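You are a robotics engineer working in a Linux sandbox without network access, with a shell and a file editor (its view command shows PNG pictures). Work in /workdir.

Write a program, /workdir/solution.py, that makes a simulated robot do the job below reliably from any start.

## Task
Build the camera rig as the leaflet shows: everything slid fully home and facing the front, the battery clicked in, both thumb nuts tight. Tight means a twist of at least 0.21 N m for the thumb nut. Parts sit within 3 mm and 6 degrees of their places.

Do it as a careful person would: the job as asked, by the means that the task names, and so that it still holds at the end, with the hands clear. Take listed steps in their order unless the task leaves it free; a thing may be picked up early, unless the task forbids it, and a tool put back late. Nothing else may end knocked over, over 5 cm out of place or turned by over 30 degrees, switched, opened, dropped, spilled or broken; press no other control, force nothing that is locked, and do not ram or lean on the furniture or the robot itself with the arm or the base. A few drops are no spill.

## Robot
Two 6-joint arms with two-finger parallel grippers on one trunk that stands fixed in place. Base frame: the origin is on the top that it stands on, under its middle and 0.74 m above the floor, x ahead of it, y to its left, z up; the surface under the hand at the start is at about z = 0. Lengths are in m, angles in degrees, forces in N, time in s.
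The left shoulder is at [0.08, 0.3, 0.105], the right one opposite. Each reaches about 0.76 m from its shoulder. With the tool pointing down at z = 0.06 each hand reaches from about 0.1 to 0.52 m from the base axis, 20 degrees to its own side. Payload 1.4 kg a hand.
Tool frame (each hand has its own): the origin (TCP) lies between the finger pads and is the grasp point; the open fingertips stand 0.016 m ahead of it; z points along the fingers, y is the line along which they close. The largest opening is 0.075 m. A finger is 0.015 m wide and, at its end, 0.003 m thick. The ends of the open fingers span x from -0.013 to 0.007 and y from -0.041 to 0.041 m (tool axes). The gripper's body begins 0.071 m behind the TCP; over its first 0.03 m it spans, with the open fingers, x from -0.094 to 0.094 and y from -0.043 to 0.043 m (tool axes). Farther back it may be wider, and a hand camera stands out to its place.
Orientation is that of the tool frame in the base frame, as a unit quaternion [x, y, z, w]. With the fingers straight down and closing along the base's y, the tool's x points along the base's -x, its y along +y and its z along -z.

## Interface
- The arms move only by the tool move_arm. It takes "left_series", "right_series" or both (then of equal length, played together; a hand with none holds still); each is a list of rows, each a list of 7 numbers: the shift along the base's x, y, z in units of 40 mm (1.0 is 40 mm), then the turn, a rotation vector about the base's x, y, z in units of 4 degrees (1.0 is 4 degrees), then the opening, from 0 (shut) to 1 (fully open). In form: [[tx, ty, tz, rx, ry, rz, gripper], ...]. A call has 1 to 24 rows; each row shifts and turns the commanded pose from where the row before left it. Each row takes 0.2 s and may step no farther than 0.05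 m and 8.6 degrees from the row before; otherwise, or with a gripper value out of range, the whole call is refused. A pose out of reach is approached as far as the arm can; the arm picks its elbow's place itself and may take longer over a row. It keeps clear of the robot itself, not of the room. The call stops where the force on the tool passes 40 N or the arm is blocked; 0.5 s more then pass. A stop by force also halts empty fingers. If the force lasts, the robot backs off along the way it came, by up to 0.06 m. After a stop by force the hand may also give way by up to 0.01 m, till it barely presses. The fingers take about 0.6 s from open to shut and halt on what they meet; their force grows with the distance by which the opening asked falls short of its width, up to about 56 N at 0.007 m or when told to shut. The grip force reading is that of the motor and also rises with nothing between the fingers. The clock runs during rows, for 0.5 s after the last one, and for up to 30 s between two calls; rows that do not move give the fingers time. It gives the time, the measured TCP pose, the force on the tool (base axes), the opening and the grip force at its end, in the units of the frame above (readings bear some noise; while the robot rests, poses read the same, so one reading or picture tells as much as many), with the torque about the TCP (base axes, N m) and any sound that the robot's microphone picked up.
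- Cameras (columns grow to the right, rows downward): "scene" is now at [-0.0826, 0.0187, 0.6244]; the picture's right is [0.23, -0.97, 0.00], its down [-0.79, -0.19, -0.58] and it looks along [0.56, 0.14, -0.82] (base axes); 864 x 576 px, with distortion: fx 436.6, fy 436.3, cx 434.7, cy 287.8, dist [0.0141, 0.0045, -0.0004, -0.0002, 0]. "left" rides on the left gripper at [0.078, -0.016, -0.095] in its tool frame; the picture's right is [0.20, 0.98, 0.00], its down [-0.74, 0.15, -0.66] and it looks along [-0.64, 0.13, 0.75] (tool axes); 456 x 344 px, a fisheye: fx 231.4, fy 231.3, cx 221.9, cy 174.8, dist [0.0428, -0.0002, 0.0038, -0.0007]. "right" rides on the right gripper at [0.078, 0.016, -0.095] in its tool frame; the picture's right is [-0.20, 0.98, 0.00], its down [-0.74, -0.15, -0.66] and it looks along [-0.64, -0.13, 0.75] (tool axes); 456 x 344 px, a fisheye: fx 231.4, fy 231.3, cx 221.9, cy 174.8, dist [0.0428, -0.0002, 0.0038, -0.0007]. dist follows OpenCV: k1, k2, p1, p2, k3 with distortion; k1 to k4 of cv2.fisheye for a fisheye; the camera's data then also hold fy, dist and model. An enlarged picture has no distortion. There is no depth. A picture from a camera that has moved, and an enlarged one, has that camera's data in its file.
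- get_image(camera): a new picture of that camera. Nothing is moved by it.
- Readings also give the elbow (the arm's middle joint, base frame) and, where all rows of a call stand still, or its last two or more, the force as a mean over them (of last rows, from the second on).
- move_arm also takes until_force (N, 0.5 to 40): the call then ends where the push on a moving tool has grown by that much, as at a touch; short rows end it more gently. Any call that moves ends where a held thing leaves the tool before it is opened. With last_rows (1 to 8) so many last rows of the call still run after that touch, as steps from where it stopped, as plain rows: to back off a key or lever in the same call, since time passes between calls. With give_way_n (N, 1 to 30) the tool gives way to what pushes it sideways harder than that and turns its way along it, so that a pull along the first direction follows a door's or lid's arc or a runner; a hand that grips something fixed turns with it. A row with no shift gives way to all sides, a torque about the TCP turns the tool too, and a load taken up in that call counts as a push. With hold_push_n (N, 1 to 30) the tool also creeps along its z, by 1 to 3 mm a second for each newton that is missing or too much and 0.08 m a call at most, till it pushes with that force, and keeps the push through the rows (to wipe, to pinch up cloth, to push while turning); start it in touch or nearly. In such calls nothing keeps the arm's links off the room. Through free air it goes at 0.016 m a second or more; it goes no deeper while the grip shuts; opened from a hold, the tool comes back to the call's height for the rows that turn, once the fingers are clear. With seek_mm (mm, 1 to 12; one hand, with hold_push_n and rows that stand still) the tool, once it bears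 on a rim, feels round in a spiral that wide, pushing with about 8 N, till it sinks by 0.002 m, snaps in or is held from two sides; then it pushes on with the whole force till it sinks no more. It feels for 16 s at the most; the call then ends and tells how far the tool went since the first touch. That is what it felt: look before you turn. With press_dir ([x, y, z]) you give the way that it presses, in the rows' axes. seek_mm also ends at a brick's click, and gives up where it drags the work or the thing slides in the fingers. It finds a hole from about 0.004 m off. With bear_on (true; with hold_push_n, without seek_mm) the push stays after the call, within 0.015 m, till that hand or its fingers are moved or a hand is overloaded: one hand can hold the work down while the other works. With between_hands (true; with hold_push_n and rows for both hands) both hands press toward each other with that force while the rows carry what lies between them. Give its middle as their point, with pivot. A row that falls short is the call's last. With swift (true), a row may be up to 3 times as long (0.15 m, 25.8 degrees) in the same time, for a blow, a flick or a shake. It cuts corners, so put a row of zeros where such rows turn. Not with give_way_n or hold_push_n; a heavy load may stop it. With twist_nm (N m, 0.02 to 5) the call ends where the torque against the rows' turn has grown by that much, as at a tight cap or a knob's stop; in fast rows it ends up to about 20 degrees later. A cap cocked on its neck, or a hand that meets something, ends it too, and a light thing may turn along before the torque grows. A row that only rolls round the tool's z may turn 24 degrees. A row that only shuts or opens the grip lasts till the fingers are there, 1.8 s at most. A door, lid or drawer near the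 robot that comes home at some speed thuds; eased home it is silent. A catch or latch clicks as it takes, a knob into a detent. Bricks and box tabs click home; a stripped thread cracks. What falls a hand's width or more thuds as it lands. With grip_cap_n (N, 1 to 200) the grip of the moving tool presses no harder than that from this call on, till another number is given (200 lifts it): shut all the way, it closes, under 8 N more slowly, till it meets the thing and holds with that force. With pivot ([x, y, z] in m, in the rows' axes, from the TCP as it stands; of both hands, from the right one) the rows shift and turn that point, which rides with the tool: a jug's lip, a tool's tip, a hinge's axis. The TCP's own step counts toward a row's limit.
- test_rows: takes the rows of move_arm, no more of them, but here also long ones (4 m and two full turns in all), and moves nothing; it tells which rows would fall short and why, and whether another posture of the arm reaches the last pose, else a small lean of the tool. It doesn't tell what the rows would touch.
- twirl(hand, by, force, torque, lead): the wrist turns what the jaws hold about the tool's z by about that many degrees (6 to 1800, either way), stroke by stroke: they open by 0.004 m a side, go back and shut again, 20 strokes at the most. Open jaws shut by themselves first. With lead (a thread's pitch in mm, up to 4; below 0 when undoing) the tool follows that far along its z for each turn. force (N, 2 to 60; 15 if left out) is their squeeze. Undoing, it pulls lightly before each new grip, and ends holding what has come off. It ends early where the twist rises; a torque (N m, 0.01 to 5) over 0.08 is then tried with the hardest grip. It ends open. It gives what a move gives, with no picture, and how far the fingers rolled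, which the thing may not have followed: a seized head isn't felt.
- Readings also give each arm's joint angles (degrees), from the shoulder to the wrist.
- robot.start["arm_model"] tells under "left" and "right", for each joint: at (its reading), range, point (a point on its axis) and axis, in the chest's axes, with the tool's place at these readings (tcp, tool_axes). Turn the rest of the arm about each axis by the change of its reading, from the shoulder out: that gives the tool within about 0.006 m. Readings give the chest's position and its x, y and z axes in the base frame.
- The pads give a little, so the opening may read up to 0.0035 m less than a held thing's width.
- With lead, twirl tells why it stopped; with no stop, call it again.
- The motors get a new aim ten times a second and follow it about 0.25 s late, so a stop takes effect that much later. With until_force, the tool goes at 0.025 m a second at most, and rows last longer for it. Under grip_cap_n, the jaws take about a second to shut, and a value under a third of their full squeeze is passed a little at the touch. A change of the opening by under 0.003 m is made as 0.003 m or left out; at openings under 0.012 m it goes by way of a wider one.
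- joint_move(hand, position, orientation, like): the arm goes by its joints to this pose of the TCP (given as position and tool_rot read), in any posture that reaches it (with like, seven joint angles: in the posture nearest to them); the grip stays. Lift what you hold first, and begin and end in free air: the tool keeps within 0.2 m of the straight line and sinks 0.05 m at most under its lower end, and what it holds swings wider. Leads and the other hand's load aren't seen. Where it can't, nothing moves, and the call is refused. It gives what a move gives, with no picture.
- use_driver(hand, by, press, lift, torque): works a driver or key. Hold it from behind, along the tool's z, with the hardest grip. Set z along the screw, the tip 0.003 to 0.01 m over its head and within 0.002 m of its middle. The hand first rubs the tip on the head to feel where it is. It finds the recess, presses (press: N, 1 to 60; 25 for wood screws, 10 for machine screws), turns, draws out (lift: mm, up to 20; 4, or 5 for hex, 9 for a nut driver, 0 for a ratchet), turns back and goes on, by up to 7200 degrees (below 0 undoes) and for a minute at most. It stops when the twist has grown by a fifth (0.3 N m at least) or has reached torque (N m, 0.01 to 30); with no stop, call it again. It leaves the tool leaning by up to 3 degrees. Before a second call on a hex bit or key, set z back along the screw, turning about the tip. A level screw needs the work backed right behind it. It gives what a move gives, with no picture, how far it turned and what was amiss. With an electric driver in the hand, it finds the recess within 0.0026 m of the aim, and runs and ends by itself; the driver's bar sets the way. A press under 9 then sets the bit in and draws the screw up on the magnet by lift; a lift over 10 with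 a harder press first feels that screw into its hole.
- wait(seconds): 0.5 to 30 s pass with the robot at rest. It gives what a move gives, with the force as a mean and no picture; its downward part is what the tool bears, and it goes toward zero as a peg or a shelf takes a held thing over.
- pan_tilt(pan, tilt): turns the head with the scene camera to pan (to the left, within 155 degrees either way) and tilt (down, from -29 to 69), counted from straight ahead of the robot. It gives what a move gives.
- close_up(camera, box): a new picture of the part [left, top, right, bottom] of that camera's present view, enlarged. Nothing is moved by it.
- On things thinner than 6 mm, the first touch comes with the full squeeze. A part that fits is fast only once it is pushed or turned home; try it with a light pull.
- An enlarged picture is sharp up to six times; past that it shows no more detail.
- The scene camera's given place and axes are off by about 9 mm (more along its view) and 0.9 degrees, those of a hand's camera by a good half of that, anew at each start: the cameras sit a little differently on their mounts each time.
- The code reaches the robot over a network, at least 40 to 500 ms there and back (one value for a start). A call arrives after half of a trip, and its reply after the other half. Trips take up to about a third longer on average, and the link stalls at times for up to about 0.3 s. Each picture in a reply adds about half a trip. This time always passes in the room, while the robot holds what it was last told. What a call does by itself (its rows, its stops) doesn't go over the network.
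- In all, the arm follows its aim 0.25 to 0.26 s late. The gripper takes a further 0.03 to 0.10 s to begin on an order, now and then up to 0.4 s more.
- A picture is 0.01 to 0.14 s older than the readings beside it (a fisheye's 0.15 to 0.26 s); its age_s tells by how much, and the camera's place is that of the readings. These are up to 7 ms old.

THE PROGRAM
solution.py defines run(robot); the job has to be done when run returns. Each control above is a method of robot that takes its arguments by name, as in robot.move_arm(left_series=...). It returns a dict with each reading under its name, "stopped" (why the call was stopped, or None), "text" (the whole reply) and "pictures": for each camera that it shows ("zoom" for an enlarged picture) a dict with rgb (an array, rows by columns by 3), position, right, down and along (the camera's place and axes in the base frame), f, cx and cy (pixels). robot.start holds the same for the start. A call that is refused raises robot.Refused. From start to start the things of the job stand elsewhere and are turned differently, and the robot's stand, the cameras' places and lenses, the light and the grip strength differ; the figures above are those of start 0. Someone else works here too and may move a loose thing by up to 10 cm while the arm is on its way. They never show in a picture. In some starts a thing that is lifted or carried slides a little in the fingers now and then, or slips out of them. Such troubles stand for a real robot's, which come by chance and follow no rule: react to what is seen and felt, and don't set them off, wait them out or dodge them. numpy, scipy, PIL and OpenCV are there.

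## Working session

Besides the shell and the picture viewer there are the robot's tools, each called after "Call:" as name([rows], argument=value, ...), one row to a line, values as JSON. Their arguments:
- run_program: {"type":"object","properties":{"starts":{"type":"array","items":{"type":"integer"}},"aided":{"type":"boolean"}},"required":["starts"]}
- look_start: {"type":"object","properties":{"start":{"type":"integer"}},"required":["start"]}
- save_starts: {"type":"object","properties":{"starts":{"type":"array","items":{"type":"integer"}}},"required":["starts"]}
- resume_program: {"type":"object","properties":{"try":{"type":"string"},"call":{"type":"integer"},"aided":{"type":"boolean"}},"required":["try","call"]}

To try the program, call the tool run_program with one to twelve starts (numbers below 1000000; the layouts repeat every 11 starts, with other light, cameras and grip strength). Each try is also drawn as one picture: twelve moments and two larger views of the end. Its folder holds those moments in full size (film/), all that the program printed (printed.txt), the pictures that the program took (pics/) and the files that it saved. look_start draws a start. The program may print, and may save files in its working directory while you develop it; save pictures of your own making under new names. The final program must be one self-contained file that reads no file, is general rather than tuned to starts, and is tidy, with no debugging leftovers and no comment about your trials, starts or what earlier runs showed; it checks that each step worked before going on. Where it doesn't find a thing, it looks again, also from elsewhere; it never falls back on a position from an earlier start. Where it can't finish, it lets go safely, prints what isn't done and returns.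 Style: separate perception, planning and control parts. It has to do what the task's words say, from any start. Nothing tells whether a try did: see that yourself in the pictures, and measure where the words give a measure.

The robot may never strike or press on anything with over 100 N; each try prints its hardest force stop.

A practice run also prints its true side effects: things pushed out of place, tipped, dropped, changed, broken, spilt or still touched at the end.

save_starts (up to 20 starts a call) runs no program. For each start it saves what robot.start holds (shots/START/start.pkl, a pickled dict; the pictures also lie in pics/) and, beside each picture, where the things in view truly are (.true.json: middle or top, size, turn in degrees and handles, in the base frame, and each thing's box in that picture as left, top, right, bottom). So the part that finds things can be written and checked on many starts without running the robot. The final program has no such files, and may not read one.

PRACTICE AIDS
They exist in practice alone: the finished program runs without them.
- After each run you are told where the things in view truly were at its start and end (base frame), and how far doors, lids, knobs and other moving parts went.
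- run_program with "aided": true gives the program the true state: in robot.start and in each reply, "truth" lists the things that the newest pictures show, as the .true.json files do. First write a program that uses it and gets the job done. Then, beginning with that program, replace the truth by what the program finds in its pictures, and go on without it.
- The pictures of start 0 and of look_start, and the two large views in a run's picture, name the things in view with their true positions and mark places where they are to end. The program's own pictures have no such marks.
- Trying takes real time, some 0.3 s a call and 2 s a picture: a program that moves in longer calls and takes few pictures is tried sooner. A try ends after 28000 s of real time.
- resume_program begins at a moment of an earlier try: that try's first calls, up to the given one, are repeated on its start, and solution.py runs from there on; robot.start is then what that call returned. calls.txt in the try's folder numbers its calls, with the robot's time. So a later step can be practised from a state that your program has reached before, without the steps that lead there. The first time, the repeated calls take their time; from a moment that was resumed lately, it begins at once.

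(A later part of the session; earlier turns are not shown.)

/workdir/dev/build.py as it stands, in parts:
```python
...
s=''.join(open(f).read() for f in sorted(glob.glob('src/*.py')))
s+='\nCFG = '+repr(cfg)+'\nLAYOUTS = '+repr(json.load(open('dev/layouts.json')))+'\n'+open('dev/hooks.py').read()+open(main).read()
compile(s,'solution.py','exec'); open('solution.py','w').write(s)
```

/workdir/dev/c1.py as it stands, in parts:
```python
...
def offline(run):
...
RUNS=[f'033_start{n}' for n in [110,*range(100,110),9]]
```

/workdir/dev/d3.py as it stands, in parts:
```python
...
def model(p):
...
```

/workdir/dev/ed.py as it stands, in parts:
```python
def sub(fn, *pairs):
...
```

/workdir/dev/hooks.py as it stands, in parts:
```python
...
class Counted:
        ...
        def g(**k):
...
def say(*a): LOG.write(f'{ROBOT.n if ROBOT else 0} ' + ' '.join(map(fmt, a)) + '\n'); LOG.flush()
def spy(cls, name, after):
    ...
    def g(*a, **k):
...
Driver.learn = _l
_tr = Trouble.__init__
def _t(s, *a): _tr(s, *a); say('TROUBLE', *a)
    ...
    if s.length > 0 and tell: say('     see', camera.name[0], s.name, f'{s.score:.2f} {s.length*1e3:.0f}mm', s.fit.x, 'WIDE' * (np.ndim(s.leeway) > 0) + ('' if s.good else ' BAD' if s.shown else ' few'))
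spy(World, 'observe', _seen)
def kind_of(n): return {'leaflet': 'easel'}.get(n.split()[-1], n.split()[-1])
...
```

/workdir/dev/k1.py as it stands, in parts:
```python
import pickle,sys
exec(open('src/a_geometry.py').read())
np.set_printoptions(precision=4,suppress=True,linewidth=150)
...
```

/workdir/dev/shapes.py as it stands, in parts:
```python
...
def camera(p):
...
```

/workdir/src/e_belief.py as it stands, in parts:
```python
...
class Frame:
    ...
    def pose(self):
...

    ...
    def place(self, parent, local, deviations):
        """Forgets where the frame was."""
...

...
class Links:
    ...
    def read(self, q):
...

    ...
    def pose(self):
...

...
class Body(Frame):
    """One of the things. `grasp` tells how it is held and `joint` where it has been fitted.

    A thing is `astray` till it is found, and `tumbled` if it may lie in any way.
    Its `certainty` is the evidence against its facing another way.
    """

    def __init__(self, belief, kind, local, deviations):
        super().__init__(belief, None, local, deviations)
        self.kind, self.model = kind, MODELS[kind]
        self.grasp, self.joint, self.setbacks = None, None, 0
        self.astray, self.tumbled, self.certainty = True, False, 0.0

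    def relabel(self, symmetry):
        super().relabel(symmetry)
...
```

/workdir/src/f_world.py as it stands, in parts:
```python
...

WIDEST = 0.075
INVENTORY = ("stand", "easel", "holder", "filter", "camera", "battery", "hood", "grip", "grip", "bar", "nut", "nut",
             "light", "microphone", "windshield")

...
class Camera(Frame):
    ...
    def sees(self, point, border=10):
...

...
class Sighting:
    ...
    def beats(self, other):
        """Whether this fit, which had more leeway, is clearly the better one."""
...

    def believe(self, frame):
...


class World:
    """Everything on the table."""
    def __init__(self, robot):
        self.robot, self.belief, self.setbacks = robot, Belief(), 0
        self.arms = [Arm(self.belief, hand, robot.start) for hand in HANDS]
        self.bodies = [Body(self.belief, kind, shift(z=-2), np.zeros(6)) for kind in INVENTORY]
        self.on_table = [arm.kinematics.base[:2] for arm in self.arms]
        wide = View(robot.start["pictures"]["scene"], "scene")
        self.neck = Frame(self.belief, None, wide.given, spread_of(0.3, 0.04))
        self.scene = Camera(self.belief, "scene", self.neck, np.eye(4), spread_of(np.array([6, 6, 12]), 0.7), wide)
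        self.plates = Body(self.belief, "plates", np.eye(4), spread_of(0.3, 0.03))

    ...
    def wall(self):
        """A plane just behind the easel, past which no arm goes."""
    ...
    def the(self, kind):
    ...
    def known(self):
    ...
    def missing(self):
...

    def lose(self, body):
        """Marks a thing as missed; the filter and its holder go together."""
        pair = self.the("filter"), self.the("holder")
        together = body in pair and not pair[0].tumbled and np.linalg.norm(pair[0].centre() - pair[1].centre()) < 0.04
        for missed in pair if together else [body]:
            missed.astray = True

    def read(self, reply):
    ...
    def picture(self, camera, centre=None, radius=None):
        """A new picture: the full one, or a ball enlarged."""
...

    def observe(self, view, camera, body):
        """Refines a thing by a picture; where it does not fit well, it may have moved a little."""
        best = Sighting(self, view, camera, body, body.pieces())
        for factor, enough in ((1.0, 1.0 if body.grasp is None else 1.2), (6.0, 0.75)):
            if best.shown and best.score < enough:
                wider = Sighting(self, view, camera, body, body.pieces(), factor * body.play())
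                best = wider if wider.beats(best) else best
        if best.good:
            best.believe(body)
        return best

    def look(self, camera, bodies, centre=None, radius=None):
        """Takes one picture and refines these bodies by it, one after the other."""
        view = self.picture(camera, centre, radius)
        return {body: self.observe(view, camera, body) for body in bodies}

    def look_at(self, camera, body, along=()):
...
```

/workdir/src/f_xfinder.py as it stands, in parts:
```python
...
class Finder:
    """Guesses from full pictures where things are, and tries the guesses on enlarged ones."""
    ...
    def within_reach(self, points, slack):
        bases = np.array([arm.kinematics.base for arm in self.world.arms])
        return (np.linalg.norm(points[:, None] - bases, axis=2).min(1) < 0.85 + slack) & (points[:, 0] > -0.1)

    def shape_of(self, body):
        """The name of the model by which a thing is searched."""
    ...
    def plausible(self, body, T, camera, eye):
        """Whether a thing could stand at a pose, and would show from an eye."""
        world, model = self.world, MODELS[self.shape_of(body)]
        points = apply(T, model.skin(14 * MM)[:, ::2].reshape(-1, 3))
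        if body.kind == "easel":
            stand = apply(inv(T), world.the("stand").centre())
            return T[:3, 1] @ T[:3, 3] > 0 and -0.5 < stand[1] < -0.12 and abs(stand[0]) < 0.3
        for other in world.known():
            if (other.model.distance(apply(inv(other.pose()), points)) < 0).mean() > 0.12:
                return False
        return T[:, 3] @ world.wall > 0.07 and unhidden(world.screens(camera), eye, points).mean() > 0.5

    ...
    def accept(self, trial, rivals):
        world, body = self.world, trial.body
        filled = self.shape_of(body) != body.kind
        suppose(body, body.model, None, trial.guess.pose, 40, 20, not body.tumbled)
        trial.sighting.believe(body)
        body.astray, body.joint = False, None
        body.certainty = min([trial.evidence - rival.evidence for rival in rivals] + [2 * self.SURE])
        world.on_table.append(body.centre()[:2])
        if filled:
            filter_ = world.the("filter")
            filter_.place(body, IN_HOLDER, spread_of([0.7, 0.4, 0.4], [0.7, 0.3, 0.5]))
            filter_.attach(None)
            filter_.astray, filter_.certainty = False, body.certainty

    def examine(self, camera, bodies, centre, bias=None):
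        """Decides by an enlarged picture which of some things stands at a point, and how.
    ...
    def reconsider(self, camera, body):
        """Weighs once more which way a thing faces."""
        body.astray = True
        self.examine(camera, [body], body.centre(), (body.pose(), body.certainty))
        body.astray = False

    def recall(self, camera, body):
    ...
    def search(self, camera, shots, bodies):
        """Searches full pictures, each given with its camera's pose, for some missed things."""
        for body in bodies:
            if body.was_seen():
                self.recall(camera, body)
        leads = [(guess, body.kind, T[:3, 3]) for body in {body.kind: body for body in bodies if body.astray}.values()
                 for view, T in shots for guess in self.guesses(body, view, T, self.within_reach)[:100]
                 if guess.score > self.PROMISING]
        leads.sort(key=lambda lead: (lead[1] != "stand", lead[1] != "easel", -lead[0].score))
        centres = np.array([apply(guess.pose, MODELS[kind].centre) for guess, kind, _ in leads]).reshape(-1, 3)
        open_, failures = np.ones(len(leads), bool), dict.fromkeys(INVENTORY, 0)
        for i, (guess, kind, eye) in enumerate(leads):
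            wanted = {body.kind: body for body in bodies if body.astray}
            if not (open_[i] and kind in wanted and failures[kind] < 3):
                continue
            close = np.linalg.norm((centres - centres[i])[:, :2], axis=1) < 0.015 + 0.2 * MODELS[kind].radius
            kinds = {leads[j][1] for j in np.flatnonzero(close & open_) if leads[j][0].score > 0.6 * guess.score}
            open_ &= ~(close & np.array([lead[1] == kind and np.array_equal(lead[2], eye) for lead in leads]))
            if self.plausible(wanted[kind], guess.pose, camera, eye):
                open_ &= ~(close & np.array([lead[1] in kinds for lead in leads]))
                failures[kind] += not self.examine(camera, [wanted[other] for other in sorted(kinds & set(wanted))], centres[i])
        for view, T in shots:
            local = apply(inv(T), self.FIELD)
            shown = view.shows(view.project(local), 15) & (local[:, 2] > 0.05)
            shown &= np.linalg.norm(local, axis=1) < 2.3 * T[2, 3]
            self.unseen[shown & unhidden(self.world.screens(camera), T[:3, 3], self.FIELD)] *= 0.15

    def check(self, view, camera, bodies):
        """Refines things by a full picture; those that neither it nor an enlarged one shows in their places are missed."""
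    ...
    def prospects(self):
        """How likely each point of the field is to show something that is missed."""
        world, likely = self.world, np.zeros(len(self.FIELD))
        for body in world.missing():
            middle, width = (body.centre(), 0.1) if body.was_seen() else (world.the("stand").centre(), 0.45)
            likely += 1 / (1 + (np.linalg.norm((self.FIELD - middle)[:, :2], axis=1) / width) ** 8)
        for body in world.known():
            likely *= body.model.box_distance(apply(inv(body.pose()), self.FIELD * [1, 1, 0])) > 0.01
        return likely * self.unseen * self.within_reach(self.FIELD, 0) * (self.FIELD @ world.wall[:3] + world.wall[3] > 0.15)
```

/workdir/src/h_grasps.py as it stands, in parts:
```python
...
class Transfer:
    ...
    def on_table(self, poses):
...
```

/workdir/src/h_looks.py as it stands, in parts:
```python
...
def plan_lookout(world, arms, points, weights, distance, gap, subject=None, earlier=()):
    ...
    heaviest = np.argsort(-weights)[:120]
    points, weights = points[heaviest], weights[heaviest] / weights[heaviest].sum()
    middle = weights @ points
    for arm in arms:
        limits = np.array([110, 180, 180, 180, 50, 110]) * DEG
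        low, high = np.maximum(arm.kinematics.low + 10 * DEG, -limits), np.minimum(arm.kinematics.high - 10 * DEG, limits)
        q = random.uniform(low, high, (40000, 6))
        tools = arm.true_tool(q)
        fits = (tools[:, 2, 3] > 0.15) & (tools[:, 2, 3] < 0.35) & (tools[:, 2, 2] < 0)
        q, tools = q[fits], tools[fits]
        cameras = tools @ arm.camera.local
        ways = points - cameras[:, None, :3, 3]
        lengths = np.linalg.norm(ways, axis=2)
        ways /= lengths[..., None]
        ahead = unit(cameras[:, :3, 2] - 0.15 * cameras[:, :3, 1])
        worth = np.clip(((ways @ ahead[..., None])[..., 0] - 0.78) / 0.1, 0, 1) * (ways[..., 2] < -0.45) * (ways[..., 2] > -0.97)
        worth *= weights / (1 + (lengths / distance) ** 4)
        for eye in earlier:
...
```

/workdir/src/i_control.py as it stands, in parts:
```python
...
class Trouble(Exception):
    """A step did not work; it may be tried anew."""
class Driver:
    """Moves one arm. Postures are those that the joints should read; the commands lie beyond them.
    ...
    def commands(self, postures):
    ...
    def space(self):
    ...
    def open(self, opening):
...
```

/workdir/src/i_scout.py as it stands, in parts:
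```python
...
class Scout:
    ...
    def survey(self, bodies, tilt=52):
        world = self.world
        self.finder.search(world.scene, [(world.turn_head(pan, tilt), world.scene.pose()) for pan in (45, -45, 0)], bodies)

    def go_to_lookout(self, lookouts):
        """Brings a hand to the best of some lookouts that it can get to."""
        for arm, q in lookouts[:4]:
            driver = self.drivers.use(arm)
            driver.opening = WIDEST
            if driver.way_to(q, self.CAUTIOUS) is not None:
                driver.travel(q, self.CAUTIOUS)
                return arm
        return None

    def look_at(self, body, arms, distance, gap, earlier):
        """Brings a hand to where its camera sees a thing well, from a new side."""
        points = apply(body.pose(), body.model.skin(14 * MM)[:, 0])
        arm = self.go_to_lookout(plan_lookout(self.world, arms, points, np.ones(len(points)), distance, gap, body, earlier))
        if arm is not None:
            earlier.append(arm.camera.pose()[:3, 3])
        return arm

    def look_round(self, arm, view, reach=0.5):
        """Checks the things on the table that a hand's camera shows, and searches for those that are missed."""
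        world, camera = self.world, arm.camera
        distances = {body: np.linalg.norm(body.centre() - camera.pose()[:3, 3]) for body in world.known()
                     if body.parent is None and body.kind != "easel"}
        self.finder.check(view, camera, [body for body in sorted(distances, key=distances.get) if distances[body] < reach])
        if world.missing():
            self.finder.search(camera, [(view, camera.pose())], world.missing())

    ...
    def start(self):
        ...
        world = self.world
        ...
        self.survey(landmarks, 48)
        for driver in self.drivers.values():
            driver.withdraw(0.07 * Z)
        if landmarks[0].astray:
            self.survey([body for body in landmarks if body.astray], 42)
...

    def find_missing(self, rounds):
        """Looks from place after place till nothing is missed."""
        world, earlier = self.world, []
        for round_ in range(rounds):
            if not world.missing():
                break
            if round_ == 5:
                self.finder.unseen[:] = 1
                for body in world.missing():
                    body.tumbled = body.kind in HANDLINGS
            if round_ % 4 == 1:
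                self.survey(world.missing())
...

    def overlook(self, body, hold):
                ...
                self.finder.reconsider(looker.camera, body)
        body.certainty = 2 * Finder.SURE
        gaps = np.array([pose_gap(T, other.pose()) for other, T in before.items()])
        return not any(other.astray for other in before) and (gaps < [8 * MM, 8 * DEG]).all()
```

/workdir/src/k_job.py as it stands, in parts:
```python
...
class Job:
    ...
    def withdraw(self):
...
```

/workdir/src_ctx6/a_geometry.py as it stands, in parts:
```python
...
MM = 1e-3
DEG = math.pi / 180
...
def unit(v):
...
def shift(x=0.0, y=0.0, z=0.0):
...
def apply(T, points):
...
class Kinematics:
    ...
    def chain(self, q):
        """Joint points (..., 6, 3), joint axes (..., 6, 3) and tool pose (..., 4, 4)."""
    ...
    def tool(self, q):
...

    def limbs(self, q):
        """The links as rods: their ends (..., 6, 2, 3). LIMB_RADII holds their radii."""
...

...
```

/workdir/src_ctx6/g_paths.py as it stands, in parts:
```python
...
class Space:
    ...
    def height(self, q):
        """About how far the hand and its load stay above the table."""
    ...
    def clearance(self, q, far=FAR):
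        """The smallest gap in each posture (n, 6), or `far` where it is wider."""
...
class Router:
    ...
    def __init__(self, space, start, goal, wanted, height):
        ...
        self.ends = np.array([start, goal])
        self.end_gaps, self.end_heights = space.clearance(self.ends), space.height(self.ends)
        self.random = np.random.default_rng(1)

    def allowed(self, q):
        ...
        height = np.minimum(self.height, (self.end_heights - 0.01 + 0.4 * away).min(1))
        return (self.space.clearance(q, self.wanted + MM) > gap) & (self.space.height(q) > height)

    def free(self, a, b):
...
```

```bash
cd /workdir && cat > /tmp/e.py <<'EOF'
exec(open('dev/ed.py').read())
sub('src/e_belief.py',
'''    Its `certainty` is the evidence against its facing another way.
''','''    Its `certainty` is the evidence against its facing another way.
    `found_from` is the eye that found it, till a look from another side has borne that out.
''',
'''        self.astray, self.tumbled, self.certainty = True, False, 0.0
''','''        self.astray, self.tumbled, self.certainty, self.found_from = True, False, 0.0, None
''')
sub('src/f_world.py',
'''    def lose(self, body):
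        """Marks a thing as missed; the filter and its holder go together."""
        pair = self.the("filter"), self.the("holder")
        together = body in pair and not pair[0].tumbled and np.linalg.norm(pair[0].centre() - pair[1].centre()) < 0.04
        for missed in pair if together else [body]:
            missed.astray = True
''','''    def doubtful(self):
        """The things that are missed or have been seen from one side only."""
        return [body for body in self.bodies if body.astray or body.found_from is not None]

    def lose(self, body):
        """Marks a thing as missed, and forgets a place that was never borne out; the filter and its holder go together."""
        pair = self.the("filter"), self.the("holder")
        together = body in pair and not pair[0].tumbled and np.linalg.norm(pair[0].centre() - pair[1].centre()) < 0.04
        mistaken = (pair[1] if together else body).found_from is not None
        for missed in pair if together else [body]:
            missed.astray, missed.found_from = True, None
            if mistaken:
                self.mistakes.append((missed.kind, missed.centre()))
                missed.place(None, NOWHERE, np.zeros(6))
''',
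'''Body(self.belief, kind, shift(z=-2), np.zeros(6))''','''Body(self.belief, kind, NOWHERE, np.zeros(6))''',
'''WIDEST = 0.075
''','''WIDEST = 0.075
NOWHERE = shift(z=-2)
''',
'''        self.on_table = [arm.kinematics.base[:2] for arm in self.arms]
''','''        self.on_table, self.mistakes = [arm.kinematics.base[:2] for arm in self.arms], []
''')
sub('src/f_xfinder.py',
'''        for other in world.known():
            if (other.model''','''        if any(kind == body.kind and np.linalg.norm(place - apply(T, model.centre)) < 0.02 for kind, place in world.mistakes):
            return False
        for other in world.known():
            if (other.model''',
'''        world.on_table.append(body.centre()[:2])
''','''        body.found_from = None if body.kind in ("stand", "easel") else trial.sighting.camera.pose()[:3, 3]
''',
'''        body.astray = True
        self.examine(camera, [body], body.centre(), (body.pose(), body.certainty))
        body.astray = False
''','''        body.astray, found_from = True, body.found_from
        self.examine(camera, [body], body.centre(), (body.pose(), body.certainty))
        body.astray, body.found_from = False, found_from
''',
'''failures[kind] < 3)''','''failures[kind] < 5)''',
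'''        for body in bodies:
            if camera.sees(body.centre(), 20) and not body.astray:
                sighting = self.world.observe(view, camera, body)
                if sighting.shown and not sighting.good and sighting.length > 3 * body.model.radius:
                    sighting = self.world.look_at(camera, body)
                    if sighting.shown and not sighting.good:
                        self.world.lose(body)
''','''        world = self.world
        for body in bodies:
            if camera.sees(body.centre(), 20) and not body.astray:
                if body.found_from is not None:
                    self.bear_out(camera, body)
                    continue
                sighting = world.observe(view, camera, body)
                if sighting.shown and not sighting.good and sighting.length > 3 * body.model.radius:
                    sighting = world.look_at(camera, body)
                    if sighting.shown and not sighting.good:
                        world.lose(body)

    def bear_out(self, camera, body):
        """Tries whether a thing that was found from one side shows from another, too."""
        world, centre = self.world, body.centre()
        if unit(camera.pose()[:3, 3] - centre) @ unit(body.found_from - centre) < math.cos(20 * DEG):
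            view = world.picture(camera, centre, body.model.radius + 0.025)
            sighting = world.best_sighting(view, camera, body)
            if sighting.shown and sighting.length > 3 * body.model.radius:
                if sighting.score > 0.72:
                    sighting.believe(body)
                    body.found_from = None
                    world.on_table.append(centre[:2])
                elif sighting.score < 0.6:
                    world.lose(body)
''',
'''        """How likely each point of the field is to show something that is missed."""''',
'''        """How likely each point of the field is to show something that is doubtful."""''',
'''        return likely * self.unseen * self.within_reach(self.FIELD, 0) * (self.FIELD @ world.wall[:3] + world.wall[3] > 0.15)
''','''        likely *= self.unseen * self.within_reach(self.FIELD, 0) * (self.FIELD @ world.wall[:3] + world.wall[3] > 0.15)
        likely /= likely.sum() + 1e-9
        for body in world.known():
            likely[np.linalg.norm(self.FIELD - body.centre(), axis=1).argmin()] += 0.5 * (body.found_from is not None)
        return likely
''')
sub('src/f_world.py',
'''    def observe(self, view, camera, body):
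        """Refines a thing by a picture; where it does not fit well, it may have moved a little."""
''','''    def best_sighting(self, view, camera, body):
        """Fits a thing to a picture; where it does not fit well, it may have moved a little."""
''',
'''                best = wider if wider.beats(best) else best
        if best.good:
            best.believe(body)
        return best
''','''                best = wider if wider.beats(best) else best
        return best

    def observe(self, view, camera, body):
        sighting = self.best_sighting(view, camera, body)
        if sighting.good:
            sighting.believe(body)
        return sighting
''')
sub('src/i_scout.py',
'''        self.finder.check(view, camera, [body for body in sorted(distances, key=distances.get) if distances[body] < reach])
''','''        self.finder.check(view, camera, [body for body in sorted(distances, key=distances.get)
                                         if distances[body] < (reach if body.found_from is None else 0.65)])
''',
'''        """Looks from place after place till nothing is missed."""''','''        """Looks from place after place till nothing is doubtful."""''',
'''            if not world.missing():
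                break
            if round_ == 5:
                self.finder.unseen[:] = 1
''','''            if not world.doubtful():
                break
            if round_ == 5:
                self.finder.unseen[:], world.mistakes = 1, []
''',
'''            if round_ % 4 == 1:''','''            if round_ % 4 == 1 and world.missing():''',
'''        body.certainty = 2 * Finder.SURE
''','''        body.certainty, body.found_from = 2 * Finder.SURE, None
''')
sub('dev/hooks.py',"spy(World, 'observe', _seen)","spy(World, 'best_sighting', _seen)\nspy(Finder, 'bear_out', lambda r, s, c, b: (b.kind, 'lost' if b.astray else 'ok' if b.found_from is None else 'open'))",
"_tr = Trouble.__init__","""_send = Driver.send
def _sd(s, commands, **o):
    c0 = s.command
    try: _send(s, commands, **o)
    except Trouble as t:
        if 'stopped' in str(t): say('   SEND from', np.round(c0 / DEG).tolist(), 'to', np.round(commands[-1] / DEG).tolist(), len(commands), 'at', np.round(s.arm.q / DEG).tolist(), s.force)
        raise
Driver.send = _sd
_tr = Trouble.__init__""")
EOF
python3 /tmp/e.py && grep -n "on_table" src/*.py && python3 dev/build.py dev/m10.py until=found
```

```text
src/f_world.py:150:        self.on_table, self.mistakes = [arm.kinematics.base[:2] for arm in self.arms], []
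src/f_xfinder.py:238:                    world.on_table.append(centre[:2])
src/h_grasps.py:292:        self.picks, self.stages, self.shunned = self.on_table([body.pose()]), [], shunned
src/h_grasps.py:294:    def on_table(self, poses):
src/h_grasps.py:306:        known = ConvexHull(world.on_table).equations
src/h_grasps.py:330:        self.stages = self.on_table(poses) if poses else []
src/h_grasps.py:469:        transfer.stages = transfer.on_table([world.the("holder").pose() @ IN_HOLDER])
```

Call:
run_program(starts=[100,103,104,106], aided=true)

```text
start 100: the program ran to its end; ended at 197 s after 103 calls; force stops 0; side effects: none; picture: runs/036_start100/film.png
truly, at the start (base frame, m): rig stand middle [0.434, 0.107, 0.082], turned -89.0 degrees; compact camera middle [0.443, 0.304, 0.035], turned -90.0 degrees; lens hood middle [0.281, 0.376, 0.025], turned -179.0 degrees; wooden grip middle [0.364, 0.281, 0.048], turned 25.0 degrees; wooden grip middle [0.341, -0.148, 0.048], turned 138.0 degrees; top bar middle [0.178, 0.175, 0.009], turned 81.0 degrees; camera light middle [0.272, 0.057, 0.03], turned 13.0 degrees; colour filter middle [0.482, -0.116, 0.034], turned -58.0 degrees; shotgun microphone middle [0.647, -0.177, 0.024], turned 125.0 degrees; foam windshield middle [0.257, -0.21, 0.015], turned -166.0 degrees; camera battery middle [0.283, 0.26, 0.008], turned -106.0 degrees; thumb nut middle [0.309, 0.121, 0.008], turned 74.0 degrees; thumb nut middle [0.281, -0.037, 0.008], turned -3.0 degrees; filter holder middle [0.482, -0.116, 0.011], turned -58.0 degrees; rig leaflet middle [0.664, 0.1, 0.273], turned -90.0 degrees
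truly, at the end (base frame, m): rig stand middle [0.434, 0.107, 0.082], turned -89.0 degrees; compact camera middle [0.443, 0.304, 0.035], turned -90.0 degrees; lens hood middle [0.281, 0.376, 0.025], turned -179.0 degrees; wooden grip middle [0.364, 0.281, 0.048], turned 25.0 degrees; wooden grip middle [0.341, -0.148, 0.048], turned 138.0 degrees; top bar middle [0.178, 0.175, 0.009], turned 81.0 degrees; camera light middle [0.272, 0.057, 0.03], turned 13.0 degrees; colour filter middle [0.482, -0.116, 0.034], turned -58.0 degrees; shotgun microphone middle [0.647, -0.177, 0.024], turned 125.0 degrees; foam windshield middle [0.257, -0.21, 0.015], turned -166.0 degrees; camera battery middle [0.283, 0.26, 0.008], turned -106.0 degrees; thumb nut middle [0.309, 0.121, 0.008], turned 74.0 degrees; thumb nut middle [0.281, -0.037, 0.008], turned -3.0 degrees; filter holder middle [0.482, -0.116, 0.011], turned -58.0 degrees; rig leaflet middle [0.664, 0.1, 0.273], turned -90.0 degrees

start 103: the program ran to its end; ended at 203 s after 96 calls; force stops 0; side effects: none; picture: runs/036_start103/film.png
truly, at the start (base frame, m): rig stand middle [0.432, 0.2, 0.082], turned -134.0 degrees; compact camera middle [0.617, 0.34, 0.035], turned -119.0 degrees; lens hood middle [0.425, 0.496, 0.025], turned 114.0 degrees; wooden grip middle [0.736, 0.306, 0.048], turned -111.0 degrees; wooden grip middle [0.176, 0.167, 0.048], turned 128.0 degrees; top bar middle [0.24, 0.41, 0.009], turned -180.0 degrees; camera light middle [0.239, -0.104, 0.03], turned 117.0 degrees; colour filter middle [0.255, 0.081, 0.034], turned -149.0 degrees; shotgun microphone middle [0.379, -0.191, 0.024], turned -177.0 degrees; foam windshield middle [0.198, 0.001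, 0.015], turned 136.0 degrees; camera battery middle [0.491, 0.397, 0.008], turned 104.0 degrees; thumb nut middle [0.363, 0.296, 0.008], turned -140.0 degrees; thumb nut middle [0.277, 0.192, 0.008], turned -134.0 degrees; rig leaflet middle [0.611, 0.026, 0.273], turned -135.0 degrees; filter holder middle [0.255, 0.081, 0.011], turned -149.0 degrees
truly, at the end (base frame, m): rig stand middle [0.432, 0.2, 0.082], turned -134.0 degrees; compact camera middle [0.617, 0.34, 0.035], turned -119.0 degrees; lens hood middle [0.425, 0.496, 0.025], turned 114.0 degrees; wooden grip middle [0.736, 0.306, 0.048], turned -111.0 degrees; wooden grip middle [0.176, 0.167, 0.048], turned 128.0 degrees; top bar middle [0.24, 0.41, 0.009], turned -180.0 degrees; camera light middle [0.239, -0.104, 0.03], turned 117.0 degrees; colour filter middle [0.255, 0.081, 0.034], turned -149.0 degrees; shotgun microphone middle [0.379, -0.191, 0.024], turned -177.0 degrees; foam windshield middle [0.198, 0.001, 0.015], turned 136.0 degrees; camera battery middle [0.491, 0.397, 0.008], turned 104.0 degrees; thumb nut middle [0.363, 0.296, 0.008], turned -140.0 degrees; thumb nut middle [0.277, 0.192, 0.008], turned -134.0 degrees; rig leaflet middle [0.611, 0.026, 0.273], turned -135.0 degrees
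Setback: the right arm was stopped: out of reach.

start 104: the program ran to its end; ended at 167 s after 108 calls; force stops 0; side effects: none; picture: runs/036_start104/film.png
truly, at the start (base frame, m): rig stand middle [0.427, 0.301, 0.082], turned -89.0 degrees; compact camera middle [0.453, 0.545, 0.035], turned -3.0 degrees; lens hood middle [0.278, 0.607, 0.025], turned -20.0 degrees; wooden grip middle [0.416, 0.763, 0.048], turned 52.0 degrees; wooden grip middle [0.181, 0.18, 0.048], turned 27.0 degrees; top bar middle [0.202, 0.373, 0.009], turned -82.0 degrees; camera light middle [0.465, 0.039, 0.03], turned 14.0 degrees; colour filter middle [0.382, 0.075, 0.034], turned -85.0 degrees; shotgun microphone middle [0.317, 0.048, 0.024], turned 13.0 degrees; foam windshield middle [0.483, -0.107, 0.015], turned 158.0 degrees; camera battery middle [0.356, 0.533, 0.008], turned 6.0 degrees; thumb nut middle [0.411, 0.463, 0.008], turned -126.0 degrees; thumb nut middle [0.292, 0.268, 0.008], turned 46.0 degrees; filter holder middle [0.382, 0.075, 0.011], turned -85.0 degrees
truly, at the end (base frame, m): rig stand middle [0.427, 0.301, 0.082], turned -89.0 degrees; compact camera middle [0.453, 0.545, 0.035], turned -3.0 degrees; lens hood middle [0.278, 0.607, 0.025], turned -20.0 degrees; wooden grip middle [0.416, 0.763, 0.048], turned 52.0 degrees; wooden grip middle [0.181, 0.18, 0.048], turned 27.0 degrees; top bar middle [0.202, 0.373, 0.009], turned -82.0 degrees; camera light middle [0.465, 0.039, 0.03], turned 14.0 degrees; colour filter middle [0.382, 0.075, 0.034], turned -85.0 degrees; foam windshield middle [0.483, -0.107, 0.015], turned 158.0 degrees; camera battery middle [0.356, 0.533, 0.008], turned 6.0 degrees; thumb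 nut middle [0.411, 0.463, 0.008], turned -126.0 degrees; thumb nut middle [0.292, 0.268, 0.008], turned 46.0 degrees
Setback: the right hand's camera does not find the stand.

start 106: the program ran to its end; ended at 133 s after 66 calls; force stops 0; side effects: none; picture: runs/036_start106/film.png
truly, at the start (base frame, m): rig stand middle [0.537, 0.11, 0.082], turned -142.0 degrees; compact camera middle [0.647, 0.291, 0.035], turned -131.0 degrees; lens hood middle [0.745, 0.374, 0.025], turned 4.0 degrees; wooden grip middle [0.626, 0.391, 0.048], turned -84.0 degrees; wooden grip middle [0.371, -0.278, 0.048], turned 128.0 degrees; top bar middle [0.341, 0.271, 0.009], turned 31.0 degrees; camera light middle [0.129, -0.133, 0.03], turned 24.0 degrees; colour filter middle [0.369, -0.058, 0.034], turned -116.0 degrees; shotgun microphone middle [0.271, -0.132, 0.024], turned -129.0 degrees; foam windshield middle [0.21, 0.102, 0.015], turned -19.0 degrees; camera battery middle [0.558, 0.358, 0.008], turned -6.0 degrees; thumb nut middle [0.459, 0.246, 0.008], turned -62.0 degrees; thumb nut middle [0.389, 0.138, 0.008], turned 114.0 degrees; filter holder middle [0.369, -0.058, 0.011], turned -116.0 degrees; rig leaflet middle [0.681, -0.045, 0.273], turned -135.0 degrees
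truly, at the end (base frame, m): rig stand middle [0.537, 0.11, 0.082], turned -142.0 degrees; compact camera middle [0.647, 0.291, 0.035], turned -131.0 degrees; lens hood middle [0.745, 0.374, 0.025], turned 4.0 degrees; wooden grip middle [0.626, 0.391, 0.048], turned -84.0 degrees; wooden grip middle [0.371, -0.278, 0.048], turned 128.0 degrees; top bar middle [0.341, 0.271, 0.009], turned 31.0 degrees; camera light middle [0.129, -0.133, 0.03], turned 24.0 degrees; colour filter middle [0.369, -0.058, 0.034], turned -116.0 degrees; shotgun microphone middle [0.271, -0.132, 0.024], turned -129.0 degrees; foam windshield middle [0.21, 0.102, 0.015], turned -19.0 degrees; camera battery middle [0.558, 0.358, 0.008], turned -6.0 degrees; thumb nut middle [0.459, 0.246, 0.008], turned -62.0 degrees; thumb nut middle [0.389, 0.138, 0.008], turned 114.0 degrees; rig leaflet middle [0.681, -0.045, 0.273], turned -135.0 degrees; filter holder middle [0.369, -0.058, 0.011], turned -116.0 degrees
Setback: the right arm was stopped: out of reach.
```

```bash
cd /workdir && for r in runs/036*; do echo $r; grep -E "SEND|TROUBLE|text:|END|lose|go_to_lookout|calibrate|accept.* [FR][0-9]|CRASH|open" $r/log.txt | cut -c1-260; done
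```

```text
runs/036_start100
44   go_to_lookout 20 left [0.34 0.11 0.19]
50   bear_out battery open
50   bear_out camera open
57   go_to_lookout 20 left [0.28 0.19 0.2 ]
63   accept hood F186/1 cert 1 [0.42 0.25 0.03]
63   calibrate left [0.2, 0.3, 0.4, -2.7, -0.0, 1.1]
67   go_to_lookout 20 right [0.31 0.   0.22]
69   lose hood
70   bear_out microphone open
76   go_to_lookout 20 right [ 0.41 -0.08  0.18]
78   bear_out battery open
83   calibrate right [0.2, 0.3, 0.4, 1.0, -0.9, -0.3]
87   go_to_lookout 38 left [0.27 0.4  0.21]
94   go_to_lookout 34 right [ 0.55 -0.18  0.23]
95   bear_out microphone open
97   go_to_lookout 31 right [0.25 0.2  0.18]
101   go_to_lookout 24 right [ 0.46 -0.26  0.19]
103 END ['stan T0/0 c16', 'ease T1/0 c16', 'hold T0/1 c16', 'filt T10/3 c16', 'came T2/1 c16', 'batt T1/0 c16', 'hood T2/1 c13', 'grip T2/2 c16', 'grip T1/3 c16', 'bar T2/0 c16', 'nut T1/4 c16', 'nut T1/3 c16', 'ligh T1/1 c16', 'micr T1/0 c16', 'wind T1/0 c12'
runs/036_start103
28   accept hood F699/31 cert 0 [ 0.3  -0.19  0.02]
42   go_to_lookout 20 left [0.39 0.3  0.19]
51   bear_out light open
53   lose hood
55   accept hood F423/25 cert 15 [0.67 0.15 0.03]
57   go_to_lookout 20 left [0.33 0.17 0.2 ]
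58   bear_out battery open
59   lose hood
61   accept hood F378/52 cert 5 [0.45 0.12 0.02]
62   calibrate left [-0.0, 0.1, 0.4, 2.6, 0.8, -0.2]
66    text: right hand out of reach, approached as far as the arm can: row 1 (row 1: the arm can't take that pose from this posture; short by 0.004 m and 1.0 degrees)
66 TROUBLE the right arm was stopped: out of reach
66    SEND from [-110.0, -26.0, 101.0, 75.0, 0.0, 1.0] to [48.0, 12.0, 85.0, 39.0, 33.0, 27.0] 62 at [-50.0, -42.0, 79.0, 75.0, 6.0, -5.0] [ 1.2  0.4 -1.8]
69   go_to_lookout 35 left [0.22 0.38 0.19]
71   bear_out battery open
72   go_to_lookout 28 left [0.43 0.43 0.17]
75   lose hood
77   go_to_lookout 22 left [0.18 0.6  0.19]
81   go_to_lookout 15 left [ 0.16 -0.05  0.22]
82   bear_out light open
84   go_to_lookout 21 left [0.51 0.42 0.24]
86   bear_out hood open
88   go_to_lookout 10 left [0.34 0.49 0.19]
89   bear_out hood open
91   go_to_lookout 11 left [ 0.16 -0.05  0.22]
92   bear_out light open
94   go_to_lookout 19 left [0.51 0.42 0.24]
96   bear_out hood open
96 END ['stan T1/0 c16', 'ease T1/0 c16', 'hold T1/0 c16', 'filt T3/2 c16', 'came T2/0 c16', 'batt T0/1 c16', 'hood T3/0 c16', 'grip T1/4 c16', 'grip T0/7 c16', 'bar T1/1 c16', 'nut T1/6 c16', 'nut T1/3 c16', 'ligh T0/0 c16', 'micr T1/0 c16', 'wind T0/1 c8'] M
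runs/036_start104
41   accept hood F921/110 cert 15 [ 0.03 -0.28  0.03]
44   accept grip F624/0 cert 16 [-0.01  1.22  0.05]
59   go_to_lookout 20 left [0.33 0.32 0.19]
65   go_to_lookout 20 left [0.31 0.19 0.19]
68   bear_out battery open
68   bear_out camera open
69   calibrate left [-0.4, 0.6, 0.6, 2.3, 0.9, -0.5]
69   go_to_lookout 0 None None
69   go_to_lookout 0 None None
69   go_to_lookout 0 None None
69   go_to_lookout 0 None None
69   go_to_lookout 0 None None
69   go_to_lookout 0 None None
69 TROUBLE the right hand's camera does not find the stand
70   go_to_lookout 23 left [0.31 0.15 0.25]
78   go_to_lookout 39 left [0.31 0.44 0.17]
79   bear_out battery open
79   bear_out camera open
80   go_to_lookout 40 left [0.35 0.5  0.19]
84   go_to_lookout 38 left [0.01 0.8  0.19]
85   bear_out grip open
86   go_to_lookout 32 left [0.17 0.81 0.23]
88   lose grip
100   accept grip F395/93 cert 1 [0.19 1.09 0.01]
102   go_to_lookout 35 left [0.2  0.38 0.24]
106   go_to_lookout 25 left [0.1  0.62 0.21]
108   bear_out grip open
108 END ['stan T1/0 c16', 'ease T1/0 c16', 'hold T2/0 c16', 'filt T3/4 c16', 'came T1/0 c16', 'batt T1/0 c16', 'hood F921/110 c15', 'grip F395/93 c1', 'grip T2/6 c16', 'bar T2/0 c16', 'nut T1/4 c16', 'nut T1/5 c16', 'ligh T2/0 c16', 'micr T2/0 c16', 'wind T2/0
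runs/036_start106
38   go_to_lookout 20 left [0.44 0.15 0.19]
39   bear_out nut open
40   bear_out battery open
40   bear_out camera open
40   bear_out hood open
41   go_to_lookout 20 left [0.44 0.07 0.23]
44   bear_out nut open
45   bear_out camera open
47   bear_out hood open
47   calibrate left [0.1, 0.1, 0.7, 2.6, 0.3, -2.6]
51    text: right hand out of reach, approached as far as the arm can: row 10 (row 10: joint 4 at its end (1 is at the shoulder); short by 0.005 m and 1.0 degrees)
51 TROUBLE the right arm was stopped: out of reach
51    SEND from [-110.0, -25.0, 101.0, 75.0, -1.0, -1.0] to [45.0, 17.0, 67.0, 57.0, -11.0, 20.0] 58 at [-18.0, -40.0, 72.0, 81.0, -25.0, 3.0] [-1.4  0.5 -1.5]
55   go_to_lookout 30 left [0.22 0.11 0.18]
62   go_to_lookout 39 left [0.54 0.22 0.24]
66 END ['stan T1/0 c16', 'ease T1/0 c16', 'hold T0/1 c16', 'filt T1/1 c16', 'came T1/1 c16', 'batt T1/1 c16', 'hood T1/1 c10', 'grip T0/6 c16', 'grip T1/7 c16', 'bar T4/3 c16', 'nut T2/4 c16', 'nut T1/7 c16', 'ligh T0/1 c16', 'micr T0/1 c16', 'wind T1/0 c6'] M
```

```bash
cd /workdir && cat runs/03[456]*/log.txt | grep "trials" | python3 -c "
import sys,re,collections
T=collections.defaultdict(list);F=collections.defaultdict(list)
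for l in sys.stdin:
    p=l.split(); cam,k=p[2],p[3]
    m=re.findall(r'\[([TRF])(\d+)/(\d+) g([\d.]+) f([-\d.]+) e([-\d]+)\]',l)
    if not m: continue
    b=max(m,key=lambda x:int(x[5]))
    (F if b[0]=='F' else T)[k].append((float(b[4]),float(b[3]),int(b[5]),cam))
for k in T:
    print(k,'T',' '.join(f'{a:.2f}/{g:.2f}/{e}{c}' for a,g,e,c in sorted(T[k])[:6]))
    print('    F',' '.join(f'{a:.2f}/{g:.2f}/{e}{c}' for a,g,e,c in sorted(F[k])[::-1][:8] if a>.65))
"; grep -h -B1 "bear_out.*open" runs/036*/log.txt | grep "see" | cut -c1-90; grep -n "MOUNTS\|^POLE" src/c_models.py
```

```text
stand T 1.09/0.64/205s 1.09/0.65/203s 1.11/0.72/213s 1.11/0.72/214s 1.14/0.62/229s 1.14/0.63/231s
    F 
easel T 0.51/0.35/-92s 0.52/0.37/-89s 0.57/0.35/-48s 0.57/0.40/-44s 0.58/0.39/-42s 0.58/0.41/-27s
    F 1.18/0.68/440s 0.93/0.58/237s 0.93/0.57/236s
light T 1.00/0.83/27s 1.02/0.62/32s 1.02/0.63/32s 1.02/0.81/28s 1.02/0.82/28s 1.10/0.67/38s
    F 0.71/0.57/5s 0.69/0.58/4s 0.66/0.59/1s
nut T 1.22/0.77/16s 1.22/0.78/16s 1.23/0.84/16s 1.24/0.77/16s 1.25/0.76/17s 1.25/0.79/17s
    F 
grip T 0.91/0.70/15s 0.92/0.68/16s 0.92/0.73/15s 0.93/0.73/16s 0.94/0.54/16s 0.94/0.60/17s
    F 0.89/0.41/14s 0.85/0.46/12s 0.82/0.47/8s
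bar T 0.98/0.49/67l 1.09/0.51/112s 1.12/0.62/122s 1.12/0.62/125s 1.12/0.70/122l 1.13/0.62/124s
    F 
microphone T 0.87/0.66/17s 0.88/0.64/16s 0.90/0.55/19s 0.92/0.67/20s 0.94/0.64/20s 0.95/0.28/22s
    F 
windshield T 0.75/0.63/4s 0.80/0.60/5s 0.81/0.60/6s 0.83/0.71/8s 0.84/0.69/9s 0.86/0.56/7s
    F 
holder T 0.96/0.57/35s 1.00/0.54/44s 1.05/0.56/51s 1.07/0.56/55s 1.07/0.56/55s 1.07/0.57/47s
    F 
camera T 1.00/0.71/80s 1.03/0.79/89l 1.04/0.77/90l 1.05/0.69/93s 1.06/0.63/101s 1.06/0.69/96s
    F 
battery T 0.87/0.55/14s 0.87/0.59/13s 0.90/0.54/15s 1.00/0.61/21s 1.00/0.73/15s 1.01/0.61/22s
    F 
hood T 0.59/0.55/-5r 0.63/0.51/-3r 0.63/0.55/-1r 0.96/0.76/31s 0.97/0.74/32s 1.04/0.40/38r
    F 0.94/0.48/14l 0.91/0.77/14s 0.91/0.52/10s 0.90/0.55/13s 0.89/0.80/12s 0.88/0.85/11s 0.85/0.51/11l 0.83/0.39/11l
78      see r battery 0.93 31mm [-1.9 0.1 3.2 0.1 1.1 -0.1] WIDE
95      see r holder 0.72 435mm [1.8 1.0 -1.4 0.2 -0.2 -0.2] 
58      see l holder 0.80 501mm [0.9 0.4 -1.0 -0.4 -0.1 0.3] 
86      see l hood 0.29 6mm [-0.2 0.1 -0.1 -0.0 0.0 0.0]  few
95      see l camera 1.07 1243mm [-0.7 -2.6 0.5 0.1 -0.0 0.7] 
79      see l nut 1.03 178mm [0.2 -0.6 -0.0 0.3 0.1 -0.2] 
115:POLE = Model([Drum((0, 0, 0), (0, 0, 45), 52, STEEL, drawn=False), Drum((0, 0, 0), (0, 0, 560), 28, STEEL, drawn=False)])
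116:MOUNTS = [Model([box((20, 100), span(side, 193, 407), (0, 66), STEEL, drawn=False)]) for side in SIDES]
```

```bash
cd /workdir && cat > /tmp/e.py <<'EOF'
exec(open('dev/ed.py').read())
sub('src/f_xfinder.py',
'''        bases = np.array([arm.kinematics.base for arm in self.world.arms])
        return (np.linalg.norm(points[:, None] - bases, axis=2).min(1) < 0.85 + slack) & (points[:, 0] > -0.1)
''','''        bases = np.array([arm.kinematics.base for arm in self.world.arms])
        away = np.linalg.norm((points[:, None] - bases)[..., :2], axis=2).min(1)
        return (away < 0.8 + slack) & (away > 0.11 - slack) & (points[:, 0] > -0.1)
''',
'''        if any(kind == body.kind and np.linalg.norm(place - apply(T, model.centre)) < 0.02 for kind, place in world.mistakes):
            return False
''','''        centre = apply(T, model.centre)
        if any(kind == body.kind and np.linalg.norm(place - centre) < 0.02 for kind, place in world.mistakes):
            return False
        if not self.within_reach(centre[None], 0.01)[0]:
            return False
''')
sub('src/a_geometry.py',
'''    def limbs(self, q):''','''    def outreach(self, q):
        """How far out from the swing's axis the wrist is; close to it, a pose does not tell the swing."""
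        points, axes, _ = self.chain(q)
        return (np.cross(axes[..., 1, :], Z) * (points[..., 4, :] - self.base)).sum(-1)

    def limbs(self, q):''')
sub('src/g_paths.py',
'''        self.end_gaps, self.end_heights = space.clearance(self.ends), space.height(self.ends)
''','''        self.end_gaps, self.end_heights = space.clearance(self.ends), space.height(self.ends)
        self.outreach = min(0.09, self.kinematics.outreach(self.ends).min() - 0.01)
''',
'''        return (self.space.clearance(q, self.wanted + MM) > gap) & (self.space.height(q) > height)
''','''        return ((self.space.clearance(q, self.wanted + MM) > gap) & (self.space.height(q) > height)
                & (self.kinematics.outreach(q) > self.outreach))
''')
sub('src/h_looks.py',
'''(tools[:, 2, 2] < 0)
''','''(tools[:, 2, 2] < 0) & (arm.kinematics.outreach(q) > 0.12)
''')
sub('src/i_scout.py',
'''        for driver in self.drivers.values():
            driver.withdraw(0.07 * Z)
''','''        for arm, driver in self.drivers.items():
            driver.withdraw(max(0.0, 0.19 - arm.tool.pose()[2, 3]) * Z)
''')
EOF
python3 /tmp/e.py; sed -n 191,215p src/a_geometry.py; python3 - <<'EOF'
exec(open('/workdir/dev/c1.py').read())
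r,D=offline(RUNS[0]); w=World(r); k=w.arms[1].kinematics
print(k.low/DEG,k.high/DEG, k.outreach(np.array([[-50,-42,79,75,6,-5],[-110,-25,100,75,0,0],[0,25,75,80,0,0]])*DEG))
EOF
python3 dev/build.py dev/m10.py setbacks=3
```

```text
        wrist = centre - self.WRIST * ahead
        r, h = (wrist * out).sum(-1) - self.SHOULDER_OUT, wrist[..., 2] - self.SHOULDER_HEIGHT
        fore, crank = math.hypot(*self.FORE), math.atan2(self.FORE[1], self.FORE[0])
        cosine = (r * r + h * h - self.UPPER ** 2 - fore ** 2) / (2 * self.UPPER * fore)
        bend = np.arccos(np.clip(cosine, -1, 1))
        shoulder = np.arctan2(r, h) - np.arctan2(fore * np.sin(bend), self.UPPER + fore * np.cos(bend))
        elbow = bend + crank
        q = np.stack([swing, shoulder, elbow, wrap(hand - shoulder - elbow), yaw, roll], -1)
        room = np.minimum(q - self.low, self.high - q).min(-1)
        return q, np.minimum(room, np.where(cosine < 1, bend / 2.5, 1 - cosine))

    def nearest(self, T, q):
        """Joint angles near q, within their ranges, that reach a pose's place and come closest to its turn."""
        def miss(angles):
            return pose_twist(inv(T) @ self.tool(angles)) * [1, 1, 1, 0.04, 0.04, 0.04]

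        low, high = self.low + 2 * DEG, self.high - 2 * DEG
        return optimize.least_squares(miss, np.clip(q, low, high), bounds=(low, high), xtol=1e-4).x
[-148.  -88.    2.  -88.  -88. -118.] [173. 118. 175.  88.  88. 118.] [0.01 0.17 0.38]
```

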